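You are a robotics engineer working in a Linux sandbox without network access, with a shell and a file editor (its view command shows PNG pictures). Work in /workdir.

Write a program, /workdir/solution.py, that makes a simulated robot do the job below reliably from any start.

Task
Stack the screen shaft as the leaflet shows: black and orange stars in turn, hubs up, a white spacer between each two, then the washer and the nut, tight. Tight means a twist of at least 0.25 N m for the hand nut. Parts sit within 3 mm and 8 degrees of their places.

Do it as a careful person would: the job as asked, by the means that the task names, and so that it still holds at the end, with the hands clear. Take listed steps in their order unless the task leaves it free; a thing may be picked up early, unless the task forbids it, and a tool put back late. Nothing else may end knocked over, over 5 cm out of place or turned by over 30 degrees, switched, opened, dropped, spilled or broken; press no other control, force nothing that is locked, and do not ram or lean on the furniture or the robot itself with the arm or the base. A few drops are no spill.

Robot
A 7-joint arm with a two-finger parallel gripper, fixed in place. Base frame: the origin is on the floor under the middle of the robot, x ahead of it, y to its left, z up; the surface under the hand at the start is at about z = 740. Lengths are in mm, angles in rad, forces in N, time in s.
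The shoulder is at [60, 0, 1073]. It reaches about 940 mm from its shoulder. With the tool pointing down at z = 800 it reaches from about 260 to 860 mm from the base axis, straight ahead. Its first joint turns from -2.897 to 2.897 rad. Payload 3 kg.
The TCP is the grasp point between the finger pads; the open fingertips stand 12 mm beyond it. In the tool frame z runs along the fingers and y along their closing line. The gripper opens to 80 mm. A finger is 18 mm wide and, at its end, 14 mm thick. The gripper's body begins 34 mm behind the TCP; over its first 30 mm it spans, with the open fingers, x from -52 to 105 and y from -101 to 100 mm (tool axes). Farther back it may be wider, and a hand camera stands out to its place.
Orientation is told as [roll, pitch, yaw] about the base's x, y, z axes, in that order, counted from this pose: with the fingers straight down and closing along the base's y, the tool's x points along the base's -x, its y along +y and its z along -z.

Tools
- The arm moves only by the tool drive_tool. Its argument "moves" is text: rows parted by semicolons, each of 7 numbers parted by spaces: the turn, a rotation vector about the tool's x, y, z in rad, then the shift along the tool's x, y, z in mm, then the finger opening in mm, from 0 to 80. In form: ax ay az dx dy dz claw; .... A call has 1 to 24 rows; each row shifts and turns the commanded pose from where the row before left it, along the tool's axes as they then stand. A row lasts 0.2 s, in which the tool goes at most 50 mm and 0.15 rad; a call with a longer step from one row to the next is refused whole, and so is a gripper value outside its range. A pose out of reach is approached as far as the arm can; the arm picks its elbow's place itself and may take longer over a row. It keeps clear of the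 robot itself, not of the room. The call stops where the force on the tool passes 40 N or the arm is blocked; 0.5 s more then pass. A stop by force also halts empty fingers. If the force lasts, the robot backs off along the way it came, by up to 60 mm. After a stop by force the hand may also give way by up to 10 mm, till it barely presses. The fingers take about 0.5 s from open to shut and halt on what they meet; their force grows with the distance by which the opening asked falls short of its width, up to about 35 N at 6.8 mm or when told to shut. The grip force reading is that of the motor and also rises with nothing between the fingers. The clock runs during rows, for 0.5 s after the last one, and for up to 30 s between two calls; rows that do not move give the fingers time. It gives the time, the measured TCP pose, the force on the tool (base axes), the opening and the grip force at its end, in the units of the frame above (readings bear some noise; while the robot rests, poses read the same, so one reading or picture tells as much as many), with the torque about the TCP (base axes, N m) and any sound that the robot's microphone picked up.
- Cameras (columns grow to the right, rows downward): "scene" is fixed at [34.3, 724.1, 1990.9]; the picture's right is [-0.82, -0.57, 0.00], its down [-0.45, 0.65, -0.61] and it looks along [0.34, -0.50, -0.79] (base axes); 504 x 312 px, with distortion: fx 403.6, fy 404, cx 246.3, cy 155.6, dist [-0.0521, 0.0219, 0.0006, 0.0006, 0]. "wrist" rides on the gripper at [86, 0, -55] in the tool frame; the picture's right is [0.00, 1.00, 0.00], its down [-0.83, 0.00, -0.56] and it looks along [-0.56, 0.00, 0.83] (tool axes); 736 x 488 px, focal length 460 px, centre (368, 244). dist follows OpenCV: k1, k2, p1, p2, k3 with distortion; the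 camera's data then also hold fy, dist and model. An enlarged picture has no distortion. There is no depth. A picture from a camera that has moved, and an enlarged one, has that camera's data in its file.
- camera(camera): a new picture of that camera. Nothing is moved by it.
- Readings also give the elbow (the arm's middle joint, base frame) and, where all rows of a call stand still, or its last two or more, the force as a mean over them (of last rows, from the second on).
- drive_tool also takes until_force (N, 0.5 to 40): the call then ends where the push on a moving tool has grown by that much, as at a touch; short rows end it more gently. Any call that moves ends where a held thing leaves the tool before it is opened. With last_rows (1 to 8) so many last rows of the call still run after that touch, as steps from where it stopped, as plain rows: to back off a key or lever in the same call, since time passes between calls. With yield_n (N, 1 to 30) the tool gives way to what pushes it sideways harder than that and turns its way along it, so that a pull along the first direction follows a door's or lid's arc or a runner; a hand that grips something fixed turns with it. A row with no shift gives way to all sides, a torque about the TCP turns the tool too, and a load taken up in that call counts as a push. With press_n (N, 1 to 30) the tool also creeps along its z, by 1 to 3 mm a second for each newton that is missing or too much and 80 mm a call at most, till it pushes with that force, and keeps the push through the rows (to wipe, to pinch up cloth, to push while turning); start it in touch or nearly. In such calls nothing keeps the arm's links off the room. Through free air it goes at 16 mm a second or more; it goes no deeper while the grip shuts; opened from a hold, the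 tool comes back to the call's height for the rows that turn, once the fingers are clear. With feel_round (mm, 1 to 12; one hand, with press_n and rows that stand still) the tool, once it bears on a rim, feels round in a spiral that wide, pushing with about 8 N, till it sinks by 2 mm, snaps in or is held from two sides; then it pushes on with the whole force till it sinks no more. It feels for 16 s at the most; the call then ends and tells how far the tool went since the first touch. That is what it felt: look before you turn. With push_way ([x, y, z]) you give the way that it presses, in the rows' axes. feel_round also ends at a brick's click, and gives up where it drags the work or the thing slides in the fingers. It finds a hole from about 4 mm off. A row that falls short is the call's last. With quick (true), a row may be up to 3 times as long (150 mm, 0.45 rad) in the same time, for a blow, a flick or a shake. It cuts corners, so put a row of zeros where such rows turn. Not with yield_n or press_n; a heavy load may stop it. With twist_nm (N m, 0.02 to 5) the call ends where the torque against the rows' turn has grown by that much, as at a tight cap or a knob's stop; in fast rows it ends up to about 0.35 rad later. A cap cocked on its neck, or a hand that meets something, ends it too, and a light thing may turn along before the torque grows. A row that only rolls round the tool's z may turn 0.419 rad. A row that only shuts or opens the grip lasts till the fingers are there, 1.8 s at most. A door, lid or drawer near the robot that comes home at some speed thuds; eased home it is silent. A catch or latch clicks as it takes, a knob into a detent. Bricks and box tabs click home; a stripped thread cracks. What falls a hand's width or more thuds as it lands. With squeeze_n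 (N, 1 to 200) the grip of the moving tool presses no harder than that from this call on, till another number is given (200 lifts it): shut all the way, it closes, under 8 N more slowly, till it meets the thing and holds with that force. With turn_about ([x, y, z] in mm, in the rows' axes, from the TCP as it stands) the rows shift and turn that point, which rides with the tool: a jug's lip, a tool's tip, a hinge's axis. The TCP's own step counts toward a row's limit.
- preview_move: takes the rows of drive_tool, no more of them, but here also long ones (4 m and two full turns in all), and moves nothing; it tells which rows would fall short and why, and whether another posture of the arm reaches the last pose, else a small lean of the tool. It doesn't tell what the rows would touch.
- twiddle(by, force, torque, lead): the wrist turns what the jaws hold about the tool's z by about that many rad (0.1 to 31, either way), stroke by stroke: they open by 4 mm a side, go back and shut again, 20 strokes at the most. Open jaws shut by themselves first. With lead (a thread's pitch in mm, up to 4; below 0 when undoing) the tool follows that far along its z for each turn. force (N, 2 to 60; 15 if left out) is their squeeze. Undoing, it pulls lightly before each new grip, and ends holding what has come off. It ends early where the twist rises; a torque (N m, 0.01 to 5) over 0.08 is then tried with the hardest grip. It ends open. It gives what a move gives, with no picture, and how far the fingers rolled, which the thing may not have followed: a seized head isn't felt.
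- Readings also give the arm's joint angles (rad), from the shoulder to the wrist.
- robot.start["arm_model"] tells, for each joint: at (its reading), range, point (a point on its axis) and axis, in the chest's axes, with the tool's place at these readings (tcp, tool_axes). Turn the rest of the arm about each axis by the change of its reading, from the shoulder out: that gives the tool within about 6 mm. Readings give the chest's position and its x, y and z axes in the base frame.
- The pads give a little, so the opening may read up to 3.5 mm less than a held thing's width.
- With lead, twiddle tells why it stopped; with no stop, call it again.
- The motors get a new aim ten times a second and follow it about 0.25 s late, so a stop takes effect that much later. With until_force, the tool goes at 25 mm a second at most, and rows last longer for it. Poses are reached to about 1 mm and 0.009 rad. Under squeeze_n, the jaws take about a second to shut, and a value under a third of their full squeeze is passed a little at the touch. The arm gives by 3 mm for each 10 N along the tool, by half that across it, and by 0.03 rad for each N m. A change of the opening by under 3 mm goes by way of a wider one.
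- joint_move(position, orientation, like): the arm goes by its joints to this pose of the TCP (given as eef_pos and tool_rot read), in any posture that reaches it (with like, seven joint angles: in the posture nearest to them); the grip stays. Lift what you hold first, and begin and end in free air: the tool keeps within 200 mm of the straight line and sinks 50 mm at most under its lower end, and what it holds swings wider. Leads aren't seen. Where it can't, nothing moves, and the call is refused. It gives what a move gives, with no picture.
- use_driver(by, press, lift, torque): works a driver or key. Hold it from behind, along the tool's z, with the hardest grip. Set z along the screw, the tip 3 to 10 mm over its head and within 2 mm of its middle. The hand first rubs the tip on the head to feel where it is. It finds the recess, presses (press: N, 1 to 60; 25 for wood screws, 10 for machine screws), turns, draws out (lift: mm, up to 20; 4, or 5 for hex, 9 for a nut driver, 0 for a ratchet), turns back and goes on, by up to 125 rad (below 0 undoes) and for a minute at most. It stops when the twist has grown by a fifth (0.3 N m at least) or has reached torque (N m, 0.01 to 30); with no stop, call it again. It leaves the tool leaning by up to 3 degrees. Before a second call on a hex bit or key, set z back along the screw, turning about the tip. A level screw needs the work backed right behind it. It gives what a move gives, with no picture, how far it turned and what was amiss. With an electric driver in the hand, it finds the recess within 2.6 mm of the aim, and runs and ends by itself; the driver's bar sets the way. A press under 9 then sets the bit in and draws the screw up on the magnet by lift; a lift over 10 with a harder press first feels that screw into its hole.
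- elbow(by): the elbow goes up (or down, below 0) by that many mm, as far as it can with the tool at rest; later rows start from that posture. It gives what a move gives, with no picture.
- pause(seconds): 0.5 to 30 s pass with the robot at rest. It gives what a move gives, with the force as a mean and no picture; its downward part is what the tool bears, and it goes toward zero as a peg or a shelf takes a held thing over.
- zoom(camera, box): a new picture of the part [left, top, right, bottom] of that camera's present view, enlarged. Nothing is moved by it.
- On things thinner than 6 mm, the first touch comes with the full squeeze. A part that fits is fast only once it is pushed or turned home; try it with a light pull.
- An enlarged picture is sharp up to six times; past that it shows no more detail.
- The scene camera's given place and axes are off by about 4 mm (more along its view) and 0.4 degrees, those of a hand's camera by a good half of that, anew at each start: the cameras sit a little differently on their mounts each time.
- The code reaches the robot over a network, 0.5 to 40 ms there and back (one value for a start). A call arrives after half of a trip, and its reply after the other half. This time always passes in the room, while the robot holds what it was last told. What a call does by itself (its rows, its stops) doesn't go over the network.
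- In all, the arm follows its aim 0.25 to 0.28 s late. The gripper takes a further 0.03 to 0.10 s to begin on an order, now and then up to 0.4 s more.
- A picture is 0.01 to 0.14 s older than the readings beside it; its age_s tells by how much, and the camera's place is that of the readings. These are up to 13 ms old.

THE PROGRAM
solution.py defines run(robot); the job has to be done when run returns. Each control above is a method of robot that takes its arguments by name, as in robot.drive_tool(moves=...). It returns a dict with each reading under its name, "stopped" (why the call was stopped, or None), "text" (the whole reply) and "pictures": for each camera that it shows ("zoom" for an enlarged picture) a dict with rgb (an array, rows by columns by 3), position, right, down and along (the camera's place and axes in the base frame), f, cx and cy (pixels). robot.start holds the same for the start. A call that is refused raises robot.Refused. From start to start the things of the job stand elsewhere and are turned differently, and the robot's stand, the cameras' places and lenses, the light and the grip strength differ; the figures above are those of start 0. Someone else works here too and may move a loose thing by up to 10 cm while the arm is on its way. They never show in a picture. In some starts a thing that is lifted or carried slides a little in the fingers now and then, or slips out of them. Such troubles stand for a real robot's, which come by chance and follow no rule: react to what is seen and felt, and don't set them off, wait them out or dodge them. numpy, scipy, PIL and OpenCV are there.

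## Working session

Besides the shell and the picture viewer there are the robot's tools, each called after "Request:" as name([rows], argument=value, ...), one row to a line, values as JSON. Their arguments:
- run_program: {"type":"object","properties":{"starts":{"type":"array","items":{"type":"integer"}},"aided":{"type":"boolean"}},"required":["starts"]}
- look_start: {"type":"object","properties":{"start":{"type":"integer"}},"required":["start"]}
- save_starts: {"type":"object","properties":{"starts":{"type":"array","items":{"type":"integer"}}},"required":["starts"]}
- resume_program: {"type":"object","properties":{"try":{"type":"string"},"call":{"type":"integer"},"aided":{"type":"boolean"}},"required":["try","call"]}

Start 0 reads:
time: 0.0
eef_pos: [414.9, -254.5, 1171.4]
tool_rot: [0.0, 0.0, 0.0]
wrist_force: [0.0, -0.1, -0.6]
ft_torque: [-0.01, 0.02, -0.02]
grip_width: 80.0
grip_force: 0.1
joint angles: [-0.276, -0.408, -0.293, 2.217, -0.119, 1.319, -0.517]
elbow: [5.6, -7.5, 1394.0]
chest position: [-0.0, -0.1, 1073.0]
chest axes: [[1.0, 0.0, 0.0], [0.0, 1.0, 0.0], [0.0, 0.0, 1.0]]
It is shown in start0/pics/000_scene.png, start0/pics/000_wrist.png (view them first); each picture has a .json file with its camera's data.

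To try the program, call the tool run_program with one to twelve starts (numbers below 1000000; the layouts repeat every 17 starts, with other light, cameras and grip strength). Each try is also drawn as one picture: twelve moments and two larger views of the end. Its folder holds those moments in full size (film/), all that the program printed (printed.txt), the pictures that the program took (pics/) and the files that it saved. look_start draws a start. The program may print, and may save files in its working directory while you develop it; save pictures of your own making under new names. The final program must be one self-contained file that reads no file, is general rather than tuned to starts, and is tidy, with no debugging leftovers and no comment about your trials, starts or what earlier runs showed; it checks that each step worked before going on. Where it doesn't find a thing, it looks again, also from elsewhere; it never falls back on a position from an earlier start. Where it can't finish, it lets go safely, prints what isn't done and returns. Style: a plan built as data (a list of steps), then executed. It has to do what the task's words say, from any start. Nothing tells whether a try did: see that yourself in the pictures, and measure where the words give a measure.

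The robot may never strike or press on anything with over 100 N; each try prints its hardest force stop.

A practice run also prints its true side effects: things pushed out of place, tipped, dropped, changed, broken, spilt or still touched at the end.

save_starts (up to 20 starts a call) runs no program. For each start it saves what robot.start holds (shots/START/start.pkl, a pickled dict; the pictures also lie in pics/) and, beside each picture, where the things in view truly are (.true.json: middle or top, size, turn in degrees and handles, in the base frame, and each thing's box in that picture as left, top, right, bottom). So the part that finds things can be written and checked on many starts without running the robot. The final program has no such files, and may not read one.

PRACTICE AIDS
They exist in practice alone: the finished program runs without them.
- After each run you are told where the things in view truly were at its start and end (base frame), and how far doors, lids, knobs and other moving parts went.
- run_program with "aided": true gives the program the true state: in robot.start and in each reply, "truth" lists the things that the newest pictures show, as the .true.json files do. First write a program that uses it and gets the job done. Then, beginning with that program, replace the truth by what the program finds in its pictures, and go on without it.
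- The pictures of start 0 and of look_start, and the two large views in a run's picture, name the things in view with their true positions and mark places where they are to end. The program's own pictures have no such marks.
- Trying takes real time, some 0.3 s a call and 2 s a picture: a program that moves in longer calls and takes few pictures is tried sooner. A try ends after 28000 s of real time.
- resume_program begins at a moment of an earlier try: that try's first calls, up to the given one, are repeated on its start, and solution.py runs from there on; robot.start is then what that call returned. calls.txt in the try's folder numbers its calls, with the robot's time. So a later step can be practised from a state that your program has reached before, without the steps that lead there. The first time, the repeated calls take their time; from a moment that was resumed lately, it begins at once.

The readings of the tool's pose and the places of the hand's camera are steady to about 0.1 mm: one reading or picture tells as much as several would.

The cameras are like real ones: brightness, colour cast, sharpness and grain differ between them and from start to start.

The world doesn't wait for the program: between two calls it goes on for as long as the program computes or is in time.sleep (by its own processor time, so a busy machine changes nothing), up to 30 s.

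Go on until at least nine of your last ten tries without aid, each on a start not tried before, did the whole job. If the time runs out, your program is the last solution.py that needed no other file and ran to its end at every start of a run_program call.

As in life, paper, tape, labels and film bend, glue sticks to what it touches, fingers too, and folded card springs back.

```bash
cd /workdir; ls -laR . | head -50; cat start0/pics/*.json; nproc; python3 -V; pip list 2>/dev/null
```

```text
.:
total 16
drwxr-xr-x  4 agent agent 4096 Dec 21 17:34 .
drwxr-xr-x 22 root  root  4096 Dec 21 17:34 ..
drwxr-xr-x  2 agent agent 4096 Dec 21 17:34 pics
drwxr-xr-x  3 agent agent 4096 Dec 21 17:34 start0

./pics:
total 8
drwxr-xr-x 2 agent agent 4096 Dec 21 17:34 .
drwxr-xr-x 4 agent agent 4096 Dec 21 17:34 ..

./start0:
total 12
drwxr-xr-x 3 agent agent 4096 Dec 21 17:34 .
drwxr-xr-x 4 agent agent 4096 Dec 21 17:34 ..
drwxr-xr-x 2 agent agent 4096 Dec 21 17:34 pics

./start0/pics:
total 640
drwxr-xr-x 2 agent agent   4096 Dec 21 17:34 .
drwxr-xr-x 3 agent agent   4096 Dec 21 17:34 ..
-rw-r--r-- 1 agent agent    274 Jan  1  1970 000_scene.json
-rw-r--r-- 1 agent agent 214577 Jan  1  1970 000_scene.png
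-rw-r--r-- 1 agent agent    195 Jan  1  1970 000_wrist.json
-rw-r--r-- 1 agent agent 418019 Jan  1  1970 000_wrist.png
{"position": [34.3, 724.1, 1990.9], "right": [-0.8236, -0.5672, 0.0], "down": [-0.4506, 0.6542, -0.6074], "along": [0.3445, -0.5003, -0.7944], "f": 403.6, "cx": 246.3, "cy": 155.6, "fy": 404.0, "dist": [-0.0521, 0.0219, 0.0006, 0.0006, 0], "model": "radial", "age_s": 0.076}{"position": [329.7, -254.5, 1226.1], "right": [-0.0002, 1.0, 0.0017], "down": [0.8276, -0.0008, 0.5614], "along": [0.5614, 0.0015, -0.8276], "f": 459.7, "cx": 368.0, "cy": 244.0, "age_s": 0.032}2
Python 3.13.15
```

View /workdir/start0/pics/000_scene.png

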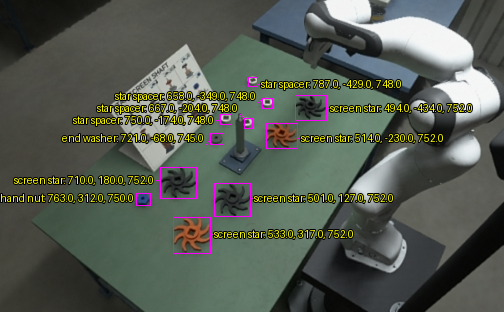

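View /workdir/start0/pics/000_wrist.png

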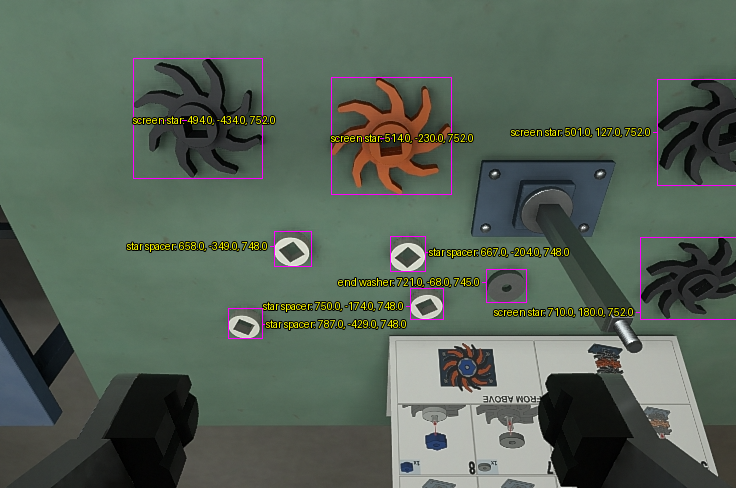

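Request:
save_starts(starts=[0,1,2,3,4,5,6,7,8,9,10,11,12,13,14,15,16])

```text
shots/0: start.pkl, pics/000_scene.true.json, pics/000_wrist.true.json
shots/1: start.pkl, pics/000_scene.true.json, pics/000_wrist.true.json
shots/2: start.pkl, pics/000_scene.true.json, pics/000_wrist.true.json
shots/3: start.pkl, pics/000_scene.true.json, pics/000_wrist.true.json
shots/4: start.pkl, pics/000_scene.true.json, pics/000_wrist.true.json
shots/5: start.pkl, pics/000_scene.true.json, pics/000_wrist.true.json
shots/6: start.pkl, pics/000_scene.true.json, pics/000_wrist.true.json
shots/7: start.pkl, pics/000_scene.true.json, pics/000_wrist.true.json
shots/8: start.pkl, pics/000_scene.true.json, pics/000_wrist.true.json
shots/9: start.pkl, pics/000_scene.true.json, pics/000_wrist.true.json
shots/10: start.pkl, pics/000_scene.true.json, pics/000_wrist.true.json
shots/11: start.pkl, pics/000_scene.true.json, pics/000_wrist.true.json
shots/12: start.pkl, pics/000_scene.true.json, pics/000_wrist.true.json
shots/13: start.pkl, pics/000_scene.true.json, pics/000_wrist.true.json
shots/14: start.pkl, pics/000_scene.true.json, pics/000_wrist.true.json
shots/15: start.pkl, pics/000_scene.true.json, pics/000_wrist.true.json
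shots/16: start.pkl, pics/000_scene.true.json, pics/000_wrist.true.json
```

Request:
look_start(start=1)

```text
time: 0.0
eef_pos: [363.7, -252.5, 1231.2]
tool_rot: [0.0, 0.0, 0.0]
wrist_force: [0.9, -0.2, -0.2]
ft_torque: [0.0, -0.01, 0.0]
grip_width: 79.9
grip_force: 0.2
joint angles: [-0.485, -0.52, -0.157, 2.168, -0.079, 1.489, -0.616]
elbow: [-21.8, 29.1, 1387.9]
chest position: [-0.1, 0.1, 1073.2]
chest axes: [[1.0, -0.0002, 0.0], [0.0002, 1.0, 0.0], [0.0, 0.0, 1.0]]
pictures: runs/002_start1/pics/000_scene.png, runs/002_start1/pics/000_wrist.png
```

```bash
cd /workdir; ls -R shots/0 runs; cat shots/0/pics/*.true.json; python3 -c "
import pickle
s=pickle.load(open('shots/0/start.pkl','rb'))
for k,v in s.items():
    if k=='pictures':
        for c,p in v.items(): print(c,{a:(b if a!='rgb' else b.shape) for a,b in p.items()})
    else: print(k,v)
import cv2,scipy,numpy;print(cv2.__version__,scipy.__version__,numpy.__version__)
"
```

```text
runs:
002_start1

runs/002_start1:
pics

runs/002_start1/pics:
000_scene.json
000_scene.png
000_wrist.json
000_wrist.png

shots/0:
pics
start.pkl

shots/0/pics:
000_scene.json
000_scene.png
000_scene.true.json
000_wrist.json
000_wrist.png
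000_wrist.true.json
{"time_s": 0.0, "things": [{"name": "screen star", "centre": [501.0, 127.0, 752.0], "size": [125.0, 126.0, 24.0], "yaw": -73.0, "tilt": 0, "foot_top_z": [740.0, 764.0], "box": [214, 183, 250, 216]}, {"name": "star spacer", "centre": [750.0, -174.0, 748.0], "size": [44.0, 44.0, 16.0], "yaw": -60.0, "tilt": 0, "foot_top_z": [740.0, 756.0], "box": [220, 114, 231, 124]}, {"name": "screen star", "centre": [514.0, -230.0, 752.0], "size": [131.0, 131.0, 24.0], "yaw": -83.0, "tilt": 0, "foot_top_z": [740.0, 764.0], "box": [266, 123, 297, 148]}, {"name": "star spacer", "centre": [667.0, -204.0, 748.0], "size": [44.0, 44.0, 16.0], "yaw": -134.0, "tilt": 0, "foot_top_z": [740.0, 756.0], "box": [244, 118, 252, 128]}, {"name": "screen star", "centre": [494.0, -434.0, 752.0], "size": [125.0, 126.0, 24.0], "yaw": -90.0, "tilt": 0, "foot_top_z": [740.0, 764.0], "box": [295, 95, 326, 120]}, {"name": "star spacer", "centre": [658.0, -349.0, 748.0], "size": [44.0, 44.0, 16.0], "yaw": -57.0, "tilt": 0, "foot_top_z": [740.0, 756.0], "box": [262, 98, 272, 108]}, {"name": "screen star", "centre": [533.0, 317.0, 752.0], "size": [131.0, 131.0, 24.0], "yaw": -76.0, "tilt": 0, "foot_top_z": [740.0, 764.0], "box": [173, 217, 210, 253]}, {"name": "star spacer", "centre": [787.0, -429.0, 748.0], "size": [44.0, 44.0, 16.0], "yaw": -121.0, "tilt": 0, "foot_top_z": [740.0, 756.0], "box": [248, 77, 257, 86]}, {"name": "screen star", "centre": [710.0, 180.0, 752.0], "size": [125.0, 126.0, 24.0], "yaw": -40.0, "tilt": 0, "foot_top_z": [740.0, 764.0], "box": [160, 167, 196, 198]}, {"name": "end washer", "centre": [721.0, -68.0, 745.0], "size": [50.0, 50.0, 10.0], "yaw": -63.0, "tilt": 0, "foot_top_z": [740.0, 750.0], "box": [210, 133, 223, 144]}, {"name": "hand nut", "centre": [763.0, 312.0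, 750.0], "size": [46.0, 40.0, 20.0], "yaw": -85.0, "tilt": 0, "foot_top_z": [740.0, 760.0], "box": [136, 193, 150, 205]}]}{"time_s": 0.0, "things": [{"name": "screen star", "centre": [501.0, 127.0, 752.0], "size": [125.0, 126.0, 24.0], "yaw": -73.0, "tilt": 0, "foot_top_z": [740.0, 764.0], "box": [657, 79, 736, 185]}, {"name": "star spacer", "centre": [750.0, -174.0, 748.0], "size": [44.0, 44.0, 16.0], "yaw": -60.0, "tilt": 0, "foot_top_z": [740.0, 756.0], "box": [410, 288, 443, 319]}, {"name": "screen star", "centre": [514.0, -230.0, 752.0], "size": [131.0, 131.0, 24.0], "yaw": -83.0, "tilt": 0, "foot_top_z": [740.0, 764.0], "box": [331, 77, 451, 194]}, {"name": "star spacer", "centre": [667.0, -204.0, 748.0], "size": [44.0, 44.0, 16.0], "yaw": -134.0, "tilt": 0, "foot_top_z": [740.0, 756.0], "box": [390, 236, 425, 271]}, {"name": "screen star", "centre": [494.0, -434.0, 752.0], "size": [125.0, 126.0, 24.0], "yaw": -90.0, "tilt": 0, "foot_top_z": [740.0, 764.0], "box": [133, 58, 262, 178]}, {"name": "star spacer", "centre": [658.0, -349.0, 748.0], "size": [44.0, 44.0, 16.0], "yaw": -57.0, "tilt": 0, "foot_top_z": [740.0, 756.0], "box": [274, 231, 311, 266]}, {"name": "screen star", "centre": [533.0, 317.0, 752.0], "size": [131.0, 131.0, 24.0], "yaw": -76.0, "tilt": 0, "foot_top_z": [740.0, 764.0]}, {"name": "star spacer", "centre": [787.0, -429.0, 748.0], "size": [44.0, 44.0, 16.0], "yaw": -121.0, "tilt": 0, "foot_top_z": [740.0, 756.0], "box": [228, 308, 262, 338]}, {"name": "screen star", "centre": [710.0, 180.0, 752.0], "size": [125.0, 126.0, 24.0], "yaw": -40.0, "tilt": 0, "foot_top_z": [740.0, 764.0], "box": [640, 237, 736, 319]}, {"name": "end washer", "centre": [721.0, -68.0, 745.0], "size": [50.0, 50.0, 10.0], "yaw": -63.0, "tilt": 0, "foot_top_z": [740.0, 750.0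], "box": [486, 269, 526, 302]}, {"name": "hand nut", "centre": [763.0, 312.0, 750.0], "size": [46.0, 40.0, 20.0], "yaw": -85.0, "tilt": 0, "foot_top_z": [740.0, 760.0]}]}stopped None
text time: 0.0
eef_pos: [414.9, -254.5, 1171.4]
tool_rot: [0.0, 0.0, 0.0]
wrist_force: [0.0, -0.1, -0.6]
ft_torque: [-0.01, 0.02, -0.02]
grip_width: 80.0
grip_force: 0.1
joint angles: [-0.276, -0.408, -0.293, 2.217, -0.119, 1.319, -0.517]
elbow: [5.6, -7.5, 1394.0]
chest position: [-0.0, -0.1, 1073.0]
chest axes: [[1.0, 0.0, 0.0], [0.0, 1.0, 0.0], [0.0, 0.0, 1.0]]
time 0.0
eef_pos [414.9, -254.5, 1171.4]
tool_rot [0.0, 0.0, 0.0]
wrist_force [0.0, -0.1, -0.6]
ft_torque [-0.01, 0.02, -0.02]
grip_width 80.0
grip_force 0.1
joint angles [-0.276, -0.408, -0.293, 2.217, -0.119, 1.319, -0.517]
elbow [5.6, -7.5, 1394.0]
chest position [-0.0, -0.1, 1073.0]
chest axes [[1.0, 0.0, 0.0], [0.0, 1.0, 0.0], [0.0, 0.0, 1.0]]
scene {'position': array([  34.3,  724.1, 1990.9]), 'right': array([-0.8236, -0.5672,  0.    ]), 'down': array([-0.4506,  0.6542, -0.6074]), 'along': array([ 0.3445, -0.5003, -0.7944]), 'f': 403.6, 'cx': 246.3, 'cy': 155.6, 'fy': 404.0, 'dist': array([-0.0521,  0.0219,  0.0006,  0.0006,  0.    ]), 'model': 'radial', 'age_s': 0.076, 'rgb': (312, 504, 3)}
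wrist {'position': array([ 329.7, -254.5, 1226.1]), 'right': array([-2.0e-04,  1.0e+00,  1.7e-03]), 'down': array([ 8.276e-01, -8.000e-04,  5.614e-01]), 'along': array([ 0.5614,  0.0015, -0.8276]), 'f': 459.7, 'cx': 368.0, 'cy': 244.0, 'age_s': 0.032, 'rgb': (488, 736, 3)}
arm_model {'at': [-0.27629, -0.40893, -0.29356, 2.21639, -0.11921, 1.32034, -0.51732], 'range': [[-2.86234, 2.86234], [-1.72788, 1.72788], [-2.86234, 2.86234], [0.10472, 3.03687], [-2.86234, 2.86234], [-0.57596, 3.12414], [-3.64774, 2.07694]], 'point': [[60.0, 0.0, 0.0], [60.0, 0.0, 0.0], [-60.9, 34.3, 289.9], [2.3, -8.5, 321.3], [338.5, -211.0, 305.4], [338.5, -211.0, 305.4], [414.9, -254.5, 198.4]], 'axis': [[0.0, 0.0, 1.0], [0.2727, 0.9621, 0.0], [-0.3825, 0.1084, 0.9176], [0.5166, 0.8485, 0.1151], [0.842, -0.479, -0.2481], [0.4944, 0.8692, -0.0001], [-0.0002, 0.0, -1.0]], 'slides': [False, False, False, False, False, False, False], 'tcp': [414.9, -254.5, 98.4], 'tool_axes': [[-1.0, -0.0001, 0.0002], [-0.0001, 1.0, 0.0], [-0.0002, 0.0, -1.0]]}
4.12.0 1.16.1 2.3.5
```

View /workdir/runs/002_start1/pics/000_scene.png

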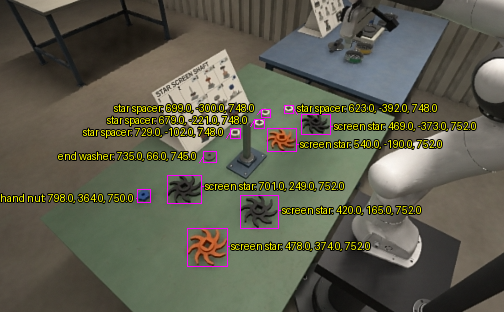

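View /workdir/runs/002_start1/pics/000_wrist.png

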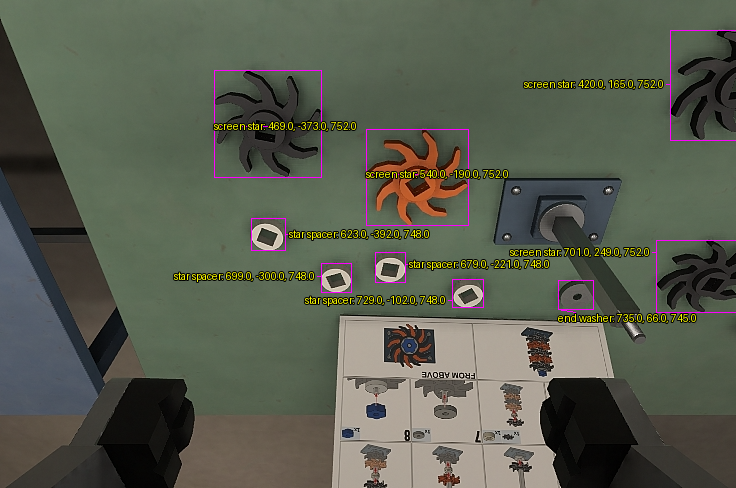

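```bash
cd /workdir; mkdir -p dev; cat > dev/mont.py <<'E'
import pickle,cv2,numpy as np,json
for cam,n in (('scene',3),('wrist',3)):
    ims=[]
    for i in range(17):
        s=pickle.load(open(f'shots/{i}/start.pkl','rb'))
        im=s['pictures'][cam]['rgb'][:,:,::-1].copy()
        cv2.putText(im,str(i),(5,25),0,0.8,(0,255,255),2)
        ims.append(im)
    ims.append(np.zeros_like(ims[0]))
    for h in range(2):
        m=np.vstack([np.hstack(ims[h*9+r*3:h*9+r*3+3]) for r in range(3)])
        cv2.imwrite(f'dev/m_{cam}{h}.png',m)
for i in range(17):
    s=pickle.load(open(f'shots/{i}/start.pkl','rb'))
    t=json.load(open(f'shots/{i}/pics/000_scene.true.json'))
    print(i,s['eef_pos'],s['chest position'],s['pictures']['scene']['position'],s['pictures']['wrist']['f'],s['pictures']['wrist']['position']-s['eef_pos'], s['pictures']['wrist']['along'])
    print('   ',[(x['name'].split()[-1][:3],*[int(v) for v in x['centre']],int(x['yaw']),int(x['size'][0])) for x in sorted(t['things'],key=lambda x:x['name'])])
E
python3 dev/mont.py
```

```text
0 [414.9, -254.5, 1171.4] [-0.0, -0.1, 1073.0] [  34.3  724.1 1990.9] 459.7 [-85.2   0.   54.7] [ 0.5614  0.0015 -0.8276]
    [('was', 721, -68, 745, -63, 50), ('nut', 763, 312, 750, -85, 46), ('sta', 501, 127, 752, -73, 125), ('sta', 514, -230, 752, -83, 131), ('sta', 494, -434, 752, -90, 125), ('sta', 533, 317, 752, -76, 131), ('sta', 710, 180, 752, -40, 125), ('spa', 750, -174, 748, -60, 44), ('spa', 667, -204, 748, -134, 44), ('spa', 658, -349, 748, -57, 44), ('spa', 787, -429, 748, -121, 44)]
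1 [363.7, -252.5, 1231.2] [-0.1, 0.1, 1073.2] [ 122.5  646.8 1644.3] 459.7 [-86.2   0.   55. ] [ 5.632e-01  5.000e-04 -8.263e-01]
    [('was', 735, 66, 745, -94, 50), ('nut', 798, 364, 750, -93, 46), ('sta', 420, 165, 752, -85, 125), ('sta', 540, -190, 752, -55, 131), ('sta', 469, -373, 752, -102, 125), ('sta', 478, 374, 752, -83, 131), ('sta', 701, 249, 752, -11, 125), ('spa', 729, -102, 748, -57, 44), ('spa', 679, -221, 748, -101, 44), ('spa', 699, -300, 748, -161, 44), ('spa', 623, -392, 748, -116, 44)]
2 [499.6, -188.1, 1160.4] [0.1, 0.0, 1073.0] [  -5.  -684.9 1640.1] 459.7 [-85.6  -0.4  55. ] [ 0.5618 -0.0013 -0.8273]
    [('was', 712, -56, 745, -101, 50), ('nut', 768, 266, 750, -117, 46), ('sta', 458, 81, 752, -44, 125), ('sta', 417, -258, 752, -132, 131), ('sta', 466, -493, 752, 101, 125), ('sta', 433, 281, 752, -52, 131), ('sta', 693, 104, 752, -58, 125), ('spa', 593, -225, 748, -66, 44), ('spa', 739, -230, 748, -144, 44), ('spa', 580, -315, 748, -62, 44), ('spa', 653, -529, 748, -112, 44)]
3 [414.4, 6.3, 1150.5] [-0.1, 0.2, 1073.0] [ 369.5  696.7 1623.5] 459.7 [-86.1  -0.7  54.7] [ 0.5626  0.0016 -0.8267]
    [('was', 811, 32, 745, -58, 50), ('nut', 802, 360, 750, 13, 46), ('sta', 484, 96, 752, -77, 125), ('sta', 590, -240, 752, -55, 131), ('sta', 519, -433, 752, -125, 125), ('sta', 474, 326, 752, -93, 131), ('sta', 753, 182, 752, -43, 125), ('spa', 768, -83, 748, -1, 44), ('spa', 806, -198, 748, -125, 44), ('spa', 781, -295, 748, -79, 44), ('spa', 864, -342, 748, -115, 44)]
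4 [314.4, 318.4, 1147.4] [0.1, -0.1, 1073.1] [ 3.0000e-01 -6.9680e+02  1.9881e+03] 459.7 [-85.9   0.3  54.9] [ 5.633e-01 -7.000e-04 -8.263e-01]
    [('was', 857, 11, 745, -2, 50), ('nut', 733, 417, 750, -104, 46), ('sta', 528, 70, 752, 54, 125), ('sta', 629, -190, 752, -107, 131), ('sta', 662, -384, 752, 96, 125), ('sta', 608, 382, 752, -76, 131), ('sta', 810, 249, 752, -6, 125), ('spa', 835, -89, 748, 132, 44), ('spa', 865, -189, 748, -116, 44), ('spa', 800, -291, 748, -31, 44), ('spa', 781, -413, 748, -58, 44)]
5 [530.7, 22.3, 1149.9] [0.1, 0.1, 1073.0] [  48.2 -534.  1656.7] 459.7 [-85.3   0.1  55.2] [ 5.598e-01 -6.000e-04 -8.285e-01]
    [('was', 680, 92, 745, -90, 50), ('nut', 746, 448, 750, -104, 46), ('sta', 448, 202, 752, -100, 125), ('sta', 444, -135, 752, -54, 131), ('sta', 502, -333, 752, -121, 125), ('sta', 535, 416, 752, -106, 131), ('sta', 712, 295, 752, 79, 125), ('spa', 705, 21, 748, -63, 44), ('spa', 614, -161, 748, -111, 44), ('spa', 709, -242, 748, -47, 44), ('spa', 807, -213, 748, -76, 44)]
6 [408.7, -11.2, 1170.7] [-0.1, -0.2, 1073.1] [ 124.1 -751.6 1629.4] 459.7 [-85.8   0.   54.8] [ 5.620e-01 -4.000e-04 -8.272e-01]
    [('was', 726, -72, 745, -36, 50), ('nut', 703, 289, 750, -113, 46), ('sta', 450, 10, 752, 89, 125), ('sta', 461, -265, 752, -38, 131), ('sta', 450, -480, 752, 45, 125), ('sta', 499, 245, 752, -69, 131), ('sta', 701, 122, 752, -51, 125), ('spa', 608, -296, 748, -95, 44), ('spa', 740, -231, 748, -158, 44), ('spa', 687, -302, 748, -14, 44), ('spa', 802, -367, 748, -116, 44)]
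7 [356.1, -228.5, 1153.5] [0.1, 0.1, 1072.9] [ 296.1 -671.1 1711.3] 459.7 [-85.8  -0.3  54.8] [ 5.630e-01 -2.000e-04 -8.264e-01]
    [('was', 759, -108, 745, -114, 50), ('nut', 703, 164, 750, 167, 46), ('sta', 532, 41, 752, 131, 125), ('sta', 567, -283, 752, -57, 131), ('sta', 525, -460, 752, 95, 125), ('sta', 616, 301, 752, -76, 131), ('sta', 847, 124, 752, -29, 125), ('spa', 721, -241, 748, -78, 44), ('spa', 711, -323, 748, -135, 44), ('spa', 671, -450, 748, -12, 44), ('spa', 744, -485, 748, -122, 44)]
8 [459.6, 167.4, 1148.9] [0.1, 0.1, 1073.1] [ 165.2 -504.8 1806.1] 459.7 [-86.   -0.3  55. ] [ 0.5619  0.0012 -0.8272]
    [('was', 767, 15, 745, -110, 50), ('nut', 803, 314, 750, -69, 46), ('sta', 519, 130, 752, -105, 125), ('sta', 539, -218, 752, -86, 131), ('sta', 540, -425, 752, -137, 125), ('sta', 575, 328, 752, -105, 131), ('sta', 755, 160, 752, -178, 125), ('spa', 686, -198, 748, -100, 44), ('spa', 758, -272, 748, -119, 44), ('spa', 663, -284, 748, -61, 44), ('spa', 756, -474, 748, -84, 44)]
9 [464.1, 79.6, 1150.8] [0.0, -0.0, 1073.1] [  48.5 -681.7 1606.3] 459.7 [-85.2   0.2  54.6] [ 0.5621  0.0012 -0.827 ]
    [('was', 757, -43, 745, -53, 50), ('nut', 730, 326, 750, -87, 46), ('sta', 483, 116, 752, -96, 125), ('sta', 483, -184, 752, -53, 131), ('sta', 527, -444, 752, -92, 125), ('sta', 480, 307, 752, -103, 131), ('sta', 698, 152, 752, -59, 125), ('spa', 715, -192, 748, -46, 44), ('spa', 745, -273, 748, -115, 44), ('spa', 862, -329, 748, -154, 44), ('spa', 827, -436, 748, -58, 44)]
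10 [492.2, -77.3, 1204.9] [-0.1, -0.1, 1072.9] [ 113.   676.1 1522.7] 459.7 [-85.5  -0.4  54.9] [ 0.562  -0.001  -0.8271]
    [('was', 852, 28, 745, -81, 50), ('nut', 782, 329, 750, -64, 46), ('sta', 538, 174, 752, -56, 125), ('sta', 626, -164, 752, -178, 131), ('sta', 551, -331, 752, 179, 125), ('sta', 629, 366, 752, -73, 131), ('sta', 775, 179, 752, -53, 125), ('spa', 847, -54, 748, -58, 44), ('spa', 757, -139, 748, -147, 44), ('spa', 762, -281, 748, -18, 44), ('spa', 741, -404, 748, -116, 44)]
11 [456.4, 273.3, 1243.9] [-0.0, 0.0, 1073.0] [  41.8 -487.  1587.1] 459.7 [-85.7   0.4  54.9] [ 5.620e-01 -8.000e-04 -8.271e-01]
    [('was', 795, 92, 745, -68, 50), ('nut', 728, 481, 750, -122, 46), ('sta', 584, 230, 752, -65, 125), ('sta', 571, -140, 752, -64, 131), ('sta', 641, -338, 752, -125, 125), ('sta', 599, 399, 752, -91, 131), ('sta', 839, 272, 752, -49, 125), ('spa', 798, 10, 748, -100, 44), ('spa', 710, -156, 748, -98, 44), ('spa', 800, -161, 748, -54, 44), ('spa', 783, -277, 748, 5, 44)]
12 [371.2, 286.2, 1155.7] [-0.1, 0.1, 1073.1] [  51.  -606.2 1565.7] 459.7 [-85.    0.2  54.9] [ 5.614e-01 -1.000e-04 -8.276e-01]
    [('was', 726, 176, 745, -115, 50), ('nut', 696, 443, 750, -96, 46), ('sta', 419, 180, 752, -92, 125), ('sta', 452, -93, 752, -90, 131), ('sta', 553, -305, 752, -92, 125), ('sta', 507, 470, 752, -118, 131), ('sta', 701, 315, 752, -36, 125), ('spa', 700, -23, 748, -68, 44), ('spa', 589, -42, 748, -110, 44), ('spa', 749, -170, 748, -53, 44), ('spa', 739, -299, 748, -105, 44)]
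13 [470.5, -118.0, 1153.6] [-0.1, 0.1, 1073.0] [  27.4  616.2 1634.4] 459.7 [-85.4   0.4  54.8] [ 0.5624 -0.0014 -0.8269]
    [('was', 799, 90, 745, -95, 50), ('nut', 737, 405, 750, -121, 46), ('sta', 481, 125, 752, -59, 125), ('sta', 461, -150, 752, -74, 131), ('sta', 539, -340, 752, -113, 125), ('sta', 512, 381, 752, -81, 131), ('sta', 759, 245, 752, -73, 125), ('spa', 618, -160, 748, -90, 44), ('spa', 743, -202, 748, -45, 44), ('spa', 715, -297, 748, -23, 44), ('spa', 855, -347, 748, -87, 44)]
14 [368.3, 173.6, 1241.7] [0.0, 0.1, 1072.9] [ 326.9  769.3 1598.4] 459.7 [-86.1   0.2  54.9] [ 0.5628  0.0014 -0.8266]
    [('was', 760, 49, 745, -87, 50), ('nut', 608, 249, 750, -141, 46), ('sta', 501, 90, 752, -108, 125), ('sta', 506, -152, 752, -83, 131), ('sta', 528, -333, 752, -86, 125), ('sta', 528, 384, 752, -70, 131), ('sta', 760, 231, 752, -43, 125), ('spa', 640, -185, 748, -78, 44), ('spa', 788, -95, 748, -82, 44), ('spa', 639, -300, 748, -23, 44), ('spa', 713, -372, 748, 95, 44)]
15 [423.0, -254.3, 1232.8] [0.1, 0.1, 1073.0] [ 323.9  620.4 1743.4] 459.7 [-85.8  -0.2  54.9] [ 5.625e-01  4.000e-04 -8.268e-01]
    [('was', 788, 136, 745, -87, 50), ('nut', 881, 326, 750, -130, 46), ('sta', 528, 156, 752, -76, 125), ('sta', 640, -140, 752, -55, 131), ('sta', 651, -337, 752, -132, 125), ('sta', 586, 425, 752, -92, 131), ('sta', 752, 273, 752, -70, 125), ('spa', 791, -28, 748, -69, 44), ('spa', 790, -166, 748, -96, 44), ('spa', 788, -236, 748, -63, 44), ('spa', 786, -333, 748, -77, 44)]
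16 [343.3, -177.9, 1152.4] [-0.1, -0.0, 1073.3] [-223.   676.5 1871.7] 459.7 [-85.    0.1  55. ] [ 5.618e-01 -2.000e-04 -8.273e-01]
    [('was', 689, 64, 745, -97, 50), ('nut', 595, 372, 750, -93, 46), ('sta', 442, 93, 752, -108, 125), ('sta', 488, -172, 752, -86, 131), ('sta', 483, -340, 752, -89, 125), ('sta', 463, 378, 752, -99, 131), ('sta', 776, 232, 752, -16, 125), ('spa', 650, -128, 748, -62, 44), ('spa', 682, -216, 748, -120, 44), ('spa', 654, -307, 748, 151, 44), ('spa', 636, -423, 748, -72, 44)]
```

View /workdir/dev/m_scene0.png

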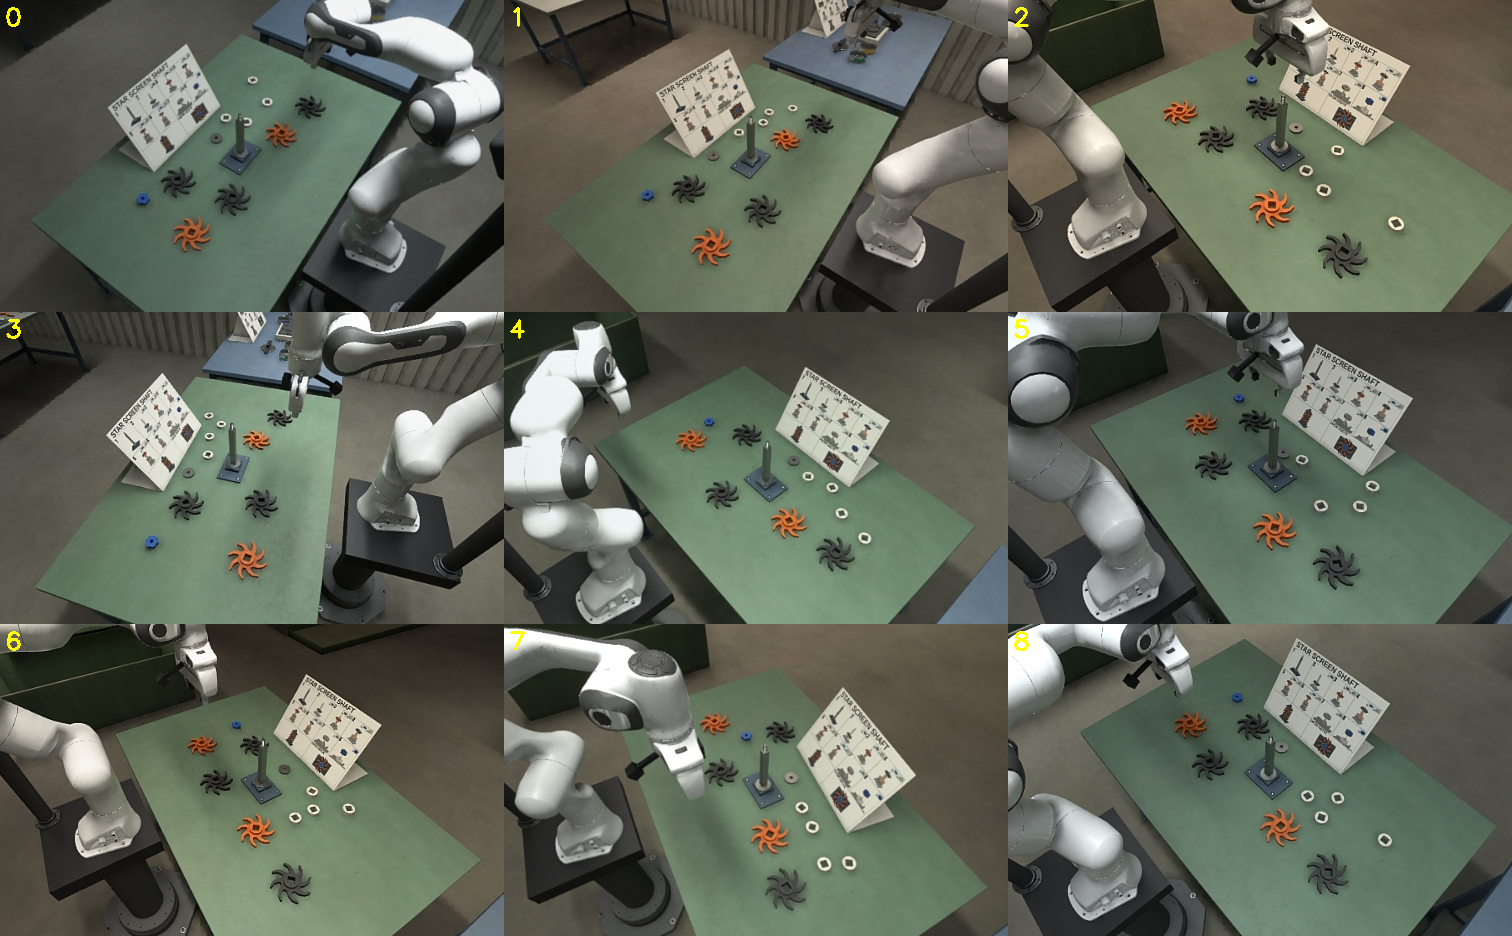

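View /workdir/dev/m_scene1.png

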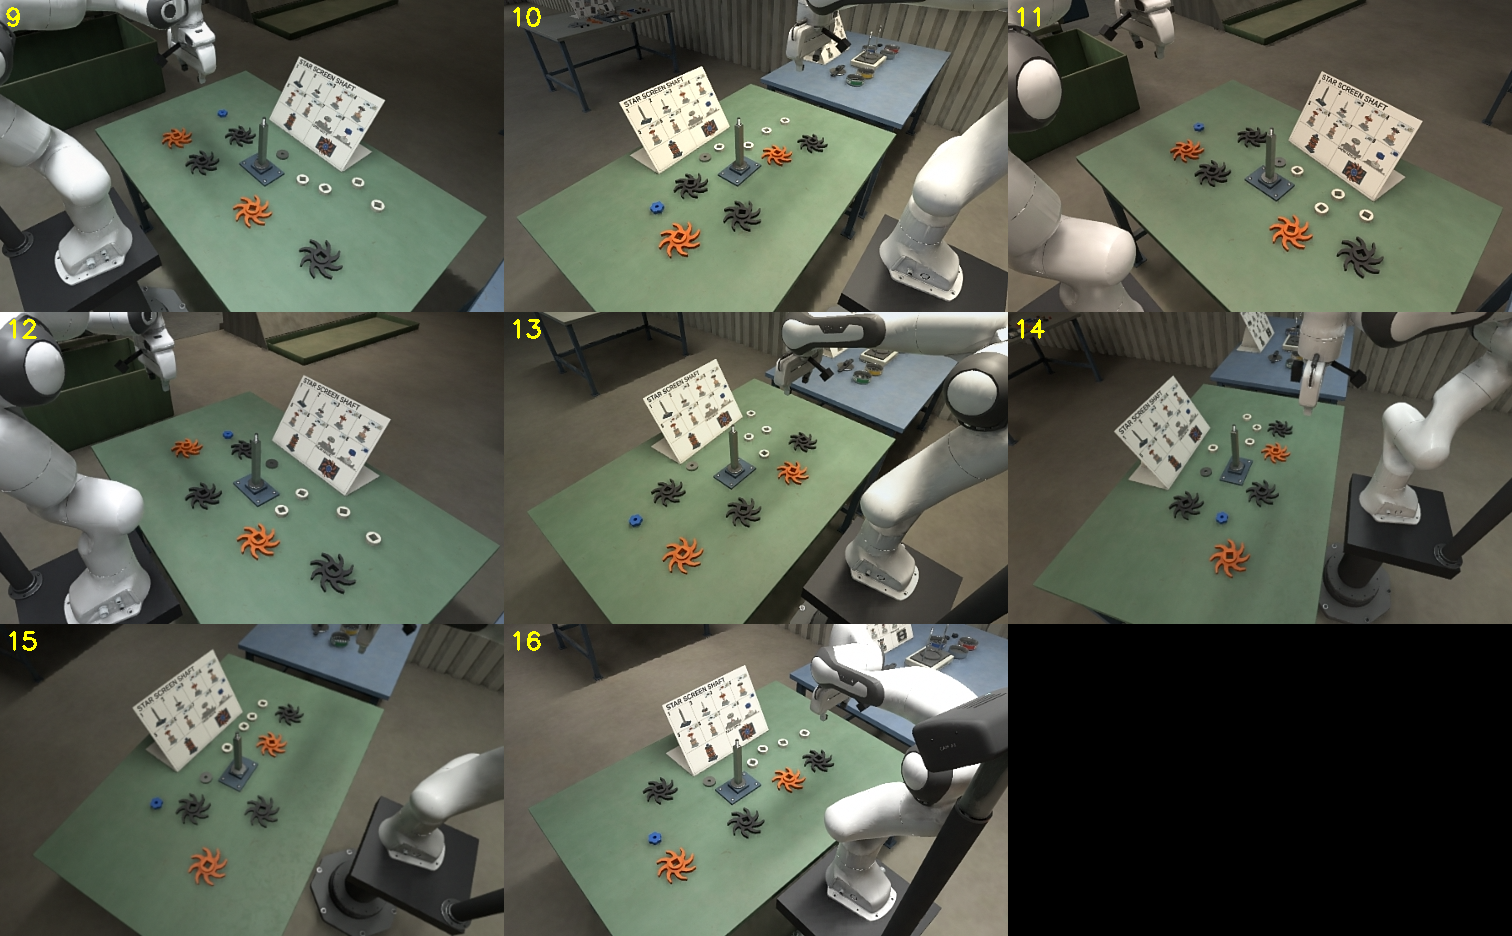

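```bash
cd /workdir; cat > dev/lib0.py <<'E'
import numpy as np, pickle, cv2
from scipy.spatial.transform import Rotation as Rot
R0=np.diag([-1.,1,-1])
def rmat(rpy): return Rot.from_euler('xyz',rpy).as_matrix()@R0
class Arm:
    def __init__(s,robot):
        s.r=robot; s.last=robot.start; s.grip=80; s.n=0
    @property
    def p(s): return np.array(s.last['eef_pos'],float)
    @property
    def R(s): return rmat(s.last['tool_rot'])
    def go(s,p,rpy=(0,0,0),grip=None,step=45,rstep=0.14,hold=0,**kw):
        if grip is not None: s.grip=grip
        p0,Ra=s.p,s.R; Rb=rmat(rpy); d=np.array(p,float)-p0
        w=Rot.from_matrix(Ra.T@Rb).as_rotvec()
        n=max(1,int(np.ceil(max(np.linalg.norm(d)/step,np.linalg.norm(w)/rstep))))
        rows=[]
        for i in range(n):
            Ri=Ra@Rot.from_rotvec(w*i/n).as_matrix()
            rows.append(list(w/n)+list(Ri.T@d/n)+[s.grip])
        rows+= [[0]*6+[s.grip]]*hold
        for k in range(0,len(rows),24):
            s.last=s.r.drive_tool(moves='; '.join(' '.join('%.5f'%v for v in r) for r in rows[k:k+24]),**kw)
            if s.last['stopped']: break
        print('go',np.round(p,1),rpy,'->',s.last['eef_pos'],s.last['tool_rot'],s.last['stopped'],list(s.last['pictures']))
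        return s.last
    def shot(s,name,cam='wrist',box=None):
        r=s.r.camera(camera=cam) if box is None else s.r.zoom(camera=cam,box=box)
        pic=r['pictures'][cam if box is None else 'zoom']
        pickle.dump(r,open(name+'.pkl','wb'))
        cv2.imwrite(name+'.png',pic['rgb'][:,:,::-1])
        print(name,pic['rgb'].shape,{k:v for k,v in pic.items() if k!='rgb'})
        return pic
E
cat dev/lib0.py > solution.py; cat >> solution.py <<'E'
def run(robot):
    a=Arm(robot)
    r=a.go([650,-60,1100],(0,-0.35,0))
    print(r['text'])
    r=a.go([650,-60,1100],(0,-0.35,0))
    a.shot('leaf0')
    r=a.go([720,-60,1080],(0,0.1,0))
    a.shot('leaf1')
    a.shot('leaf1z',box=[150,50,600,400])
    a.go([514,-230,1080])
    a.go([514,-230,860]); a.shot('star_o')
    a.go([494,-434,860]); a.shot('star_b')
    a.go([658,-349,830]); a.shot('spacer')
    a.go([658,-349,1050])
    a.go([500,-60,1050]); a.shot('shaft0')
    a.go([590,-60,1030]); a.shot('shaft1')
    a.go([763,312,1030],(0,0,0.39))
    a.go([763,312,830],(0,0,0.39)); a.shot('nut')
    print(a.last['text'])
E
```

```text
(no output)
```

Request:
run_program(starts=[0], aided=true)

```text
start 0: the program ran to its end; ended at 22 s after 21 calls; force stops 0; side effects: none; picture: runs/003_start0/film.png
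truly, at the start (base frame, mm): screen star middle [501.0, 127.0, 752.0], turned -73.0 degrees; star spacer middle [750.0, -174.0, 748.0], turned -60.0 degrees; screen star middle [514.0, -230.0, 752.0], turned -83.0 degrees; star spacer middle [667.0, -204.0, 748.0], turned -134.0 degrees; screen star middle [494.0, -434.0, 752.0], turned -90.0 degrees; star spacer middle [658.0, -349.0, 748.0], turned -57.0 degrees; screen star middle [533.0, 317.0, 752.0], turned -76.0 degrees; star spacer middle [787.0, -429.0, 748.0], turned -121.0 degrees; screen star middle [710.0, 180.0, 752.0], turned -40.0 degrees; end washer middle [721.0, -68.0, 745.0], turned -63.0 degrees; hand nut middle [763.0, 312.0, 750.0], turned -85.0 degrees
truly, at the end (base frame, mm): screen star middle [501.0, 127.0, 752.0], turned -73.0 degrees; star spacer middle [750.0, -174.0, 748.0], turned -60.0 degrees; star spacer middle [667.0, -204.0, 748.0], turned -134.0 degrees; screen star middle [494.0, -434.0, 752.0], turned -90.0 degrees; screen star middle [533.0, 317.0, 752.0], turned -76.0 degrees; star spacer middle [787.0, -429.0, 748.0], turned -121.0 degrees; screen star middle [710.0, 180.0, 752.0], turned -40.0 degrees; end washer middle [721.0, -68.0, 745.0], turned -63.0 degrees; hand nut middle [763.0, 312.0, 750.0], turned -85.0 degrees; leaflet middle [912.0, -12.0, 873.0], turned -90.0 degrees
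ray([ 429.1, -229.1,  916.1]), 'right': array([0.0066, 1.    , 0.0013]), 'down': array([ 0.8273, -0.0063,  0.5616]), 'along': array([ 0.5616, -0.0027, -0.8274]), 'f': 459.7, 'cx': 368.0, 'cy': 244.0, 'age_s': 0.034}
go [ 494 -434  860] (0, 0, 0) -> [499.0, -433.5, 859.5] [-0.004, -0.002, 0.005] None []
star_b (488, 736, 3) {'position': array([ 413.6, -433.6,  914.2]), 'right': array([-0.0052,  1.    , -0.0014]), 'down': array([0.826 , 0.0052, 0.5637]), 'along': array([ 0.5637,  0.0018, -0.826 ]), 'f': 459.7, 'cx': 368.0, 'cy': 244.0, 'age_s': 0.043}
go [ 658 -349  830] (0, 0, 0) -> [657.5, -351.3, 829.2] [0.004, 0.0, -0.002] None []
spacer (488, 736, 3) {'position': array([ 572.3, -351. ,  884.1]), 'right': array([0.0015, 1.    , 0.0053]), 'down': array([ 0.8278, -0.0043,  0.5611]), 'along': array([ 0.5611,  0.0036, -0.8278]), 'f': 459.7, 'cx': 368.0, 'cy': 244.0, 'age_s': 0.045}
go [ 658 -349 1050] (0, 0, 0) -> [657.3, -348.3, 1052.2] [-0.005, 0.003, -0.002] None []
go [ 500  -60 1050] (0, 0, 0) -> [500.1, -57.1, 1050.5] [0.003, -0.003, -0.003] None []
shaft0 (488, 736, 3) {'position': array([ 414.5,  -56.7, 1104.9]), 'right': array([0.0038, 1.    , 0.005 ]), 'down': array([ 0.8249, -0.006 ,  0.5653]), 'along': array([ 0.5653,  0.0019, -0.8249]), 'f': 459.7, 'cx': 368.0, 'cy': 244.0, 'age_s': 0.022}
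go [ 590  -60 1030] (0, 0, 0) -> [590.0, -61.6, 1029.5] [-0.002, 0.002, 0.006] None []
shaft1 (488, 736, 3) {'position': array([ 504.8,  -61.8, 1084.4]), 'right': array([-5.e-03,  1.e+00, -1.e-04]), 'down': array([0.8285, 0.0043, 0.56  ]), 'along': array([ 0.56  ,  0.0028, -0.8285]), 'f': 459.7, 'cx': 368.0, 'cy': 244.0, 'age_s': 0.022}
go [ 763  312 1030] (0, 0, 0.39) -> [764.8, 310.9, 1033.1] [0.002, -0.002, 0.388] None []
go [763 312 830] (0, 0, 0.39) -> [760.8, 312.3, 828.3] [0.002, 0.0, 0.388] None []
nut (488, 736, 3) {'position': array([681.9, 280.2, 883.2]), 'right': array([-0.3781,  0.9258,  0.003 ]), 'down': array([0.766 , 0.311 , 0.5627]), 'along': array([ 0.52  ,  0.215 , -0.8267]), 'f': 459.7, 'cx': 368.0, 'cy': 244.0, 'age_s': 0.026}
time: 22.4
eef_pos: [760.8, 312.3, 828.3]
tool_rot: [0.002, 0.0, 0.388]
wrist_force: [-0.2, -0.3, -0.1]
ft_torque: [0.0, 0.0, 0.02]
grip_width: 80.0
grip_force: 0.1
joint angles: [0.321, 1.012, 0.154, 1.131, -0.154, 1.009, 0.098]
elbow: [349.6, 112.5, 1173.1]
joints allow a turn about the tool's z of: [2.269, -4.014]
chest position: [-0.0, -0.1, 1073.0]
chest axes: [[1.0, 0.0, 0.0], [0.0, 1.0, 0.0], [0.0, 0.0, 1.0]]
```

```bash
cd /workdir; ls -R runs/003_start0 | head -60; head -c 2500 runs/003_start0/printed.txt; cat runs/003_start0/calls.txt | cut -c1-200 | head -8
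```

```text
runs/003_start0:
calls.txt
film
film.png
leaf0.pkl
leaf0.png
leaf1.pkl
leaf1.png
leaf1z.pkl
leaf1z.png
nut.pkl
nut.png
pics
printed.txt
shaft0.pkl
shaft0.png
shaft1.pkl
shaft1.png
solution.py
spacer.pkl
spacer.png
star_b.pkl
star_b.png
star_o.pkl
star_o.png

runs/003_start0/film:
00_0s.png
01_0s.png
02_6s.png
03_6s.png
04_6s.png
05_12s.png
06_12s.png
07_18s.png
08_18s.png
09_18s.png
10_22s.png
11_22s.png

runs/003_start0/pics:
000_scene.json
000_scene.png
000_wrist.json
000_wrist.png
003_wrist.json
003_wrist.png
005_wrist.json
005_wrist.png
006_zoom.json
006_zoom.png
010_wrist.json
010_wrist.png
012_wrist.json
012_wrist.png
015_wrist.json
015_wrist.png
018_wrist.json
018_wrist.png
021_wrist.json
go [ 650  -60 1100] (0, -0.35, 0) -> [649.1, -60.0, 1098.0] [-0.002, -0.344, -0.003] None []
time: 2.0
eef_pos: [649.1, -60.0, 1098.0]
tool_rot: [-0.002, -0.344, -0.003]
wrist_force: [0.3, 0.5, -0.2]
ft_torque: [-0.03, -0.01, 0.03]
grip_width: 80.0
grip_force: 0.1
joint angles: [-0.059, -0.044, -0.047, 2.159, 0.049, 0.684, -0.134]
elbow: [126.1, -5.3, 1391.0]
joints allow a turn about the tool's z of: [2.094, -3.491]
chest position: [-0.1, -0.1, 1073.0]
chest axes: [[1.0, 0.0, 0.0], [0.0, 1.0, 0.0], [0.0, 0.0, 1.0]]
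go [ 650  -60 1100] (0, -0.35, 0) -> [650.9, -60.2, 1099.9] [0.004, -0.353, 0.005] None []
leaf0 (488, 736, 3) {'position': array([ 552. ,  -60.7, 1121.8]), 'right': array([-0.007 ,  1.    ,  0.0054]), 'down': array([ 5.829e-01, -4.000e-04,  8.125e-01]), 'along': array([ 0.8125,  0.0088, -0.5829]), 'f': 459.7, 'cx': 368.0, 'cy': 244.0, 'age_s': 0.034}
go [ 720  -60 1080] (0, 0.1, 0) -> [719.3, -59.9, 1081.8] [-0.005, 0.096, -0.002] None []
leaf1 (488, 736, 3) {'position': array([ 639.8,  -59.5, 1144.6]), 'right': array([ 0.0013,  1.    , -0.0031]), 'down': array([8.777e-01, 4.000e-04, 4.793e-01]), 'along': array([ 0.4793, -0.0033, -0.8777]), 'f': 459.7, 'cx': 368.0, 'cy': 244.0, 'age_s': 0.047}
leaf1z (488, 736, 3) {'position': array([ 639.7,  -59.5, 1144.6]), 'right': array([ 0.0012,  1.    , -0.003 ]), 'down': array([8.775e-01, 4.000e-04, 4.797e-01]), 'along': array([ 0.4797, -0.0032, -0.8775]), 'f': 641.0, 'cx': 358.2, 'cy': 270.5, 'age_s': 0.05}
go [ 514 -230 1080] (0, 0, 0) -> [511.7, -229.5, 1078.7] [0.005, 0.002, 0.004] None []
go [ 514 -230  860] (0, 0, 0) -> [514.2, -229.7, 861.5] [0.0, 0.0, -0.007] None []
star_o (488, 736, 3) {'position': array([ 429.1, -229.1,  916.1]), 'right': array([0.0066, 1.    , 0.0013]), 'down': array([ 0.8273, -0.0063,  0.5616]), 'along': array([ 0.5616, -0.0027, -0.8274]), 'f': 459.7, 'cx': 368.0, 'cy': 244.0, 'age_s': 0.034}
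go [ 494 -434  860] (0, 0, 0) -> [499.0, -433.5, 859.5] [-0.004, -0.002, 0.005] None []
star_b (488, 736, 3) {'position': array([ 413.6, -433.6,  914.2]), 'right': array([-0.0052,  1.    , -0.0014]), 'down': array([0.826 , 0.0052, 0.5637]), 'along': array([ 0.5637,  0.0018, -0.826 ]), 'f': 459.7, 'cx': 368.0, 'cy': 244.0, 'age_s': 0.043}
go [ 658 -349  830] (0, 0, 0) -> [657.5, -351.3, 829.2] [0.004, 0.0, -0.002] None []
spacer (488, 736, 3) {'position': array([ 572.3, -351. ,  884.1]), 'right': array([0.0015, 1.    , 0.0053]), 'down': array([ 0.8278, -0.0043,  0.5611]), 'along': array1 2.0 s drive_tool
2 2.7 s drive_tool
3 2.7 s camera
4 4.3 s drive_tool
5 4.3 s camera
6 4.3 s zoom
7 6.1 s drive_tool
8 7.8 s drive_tool
```

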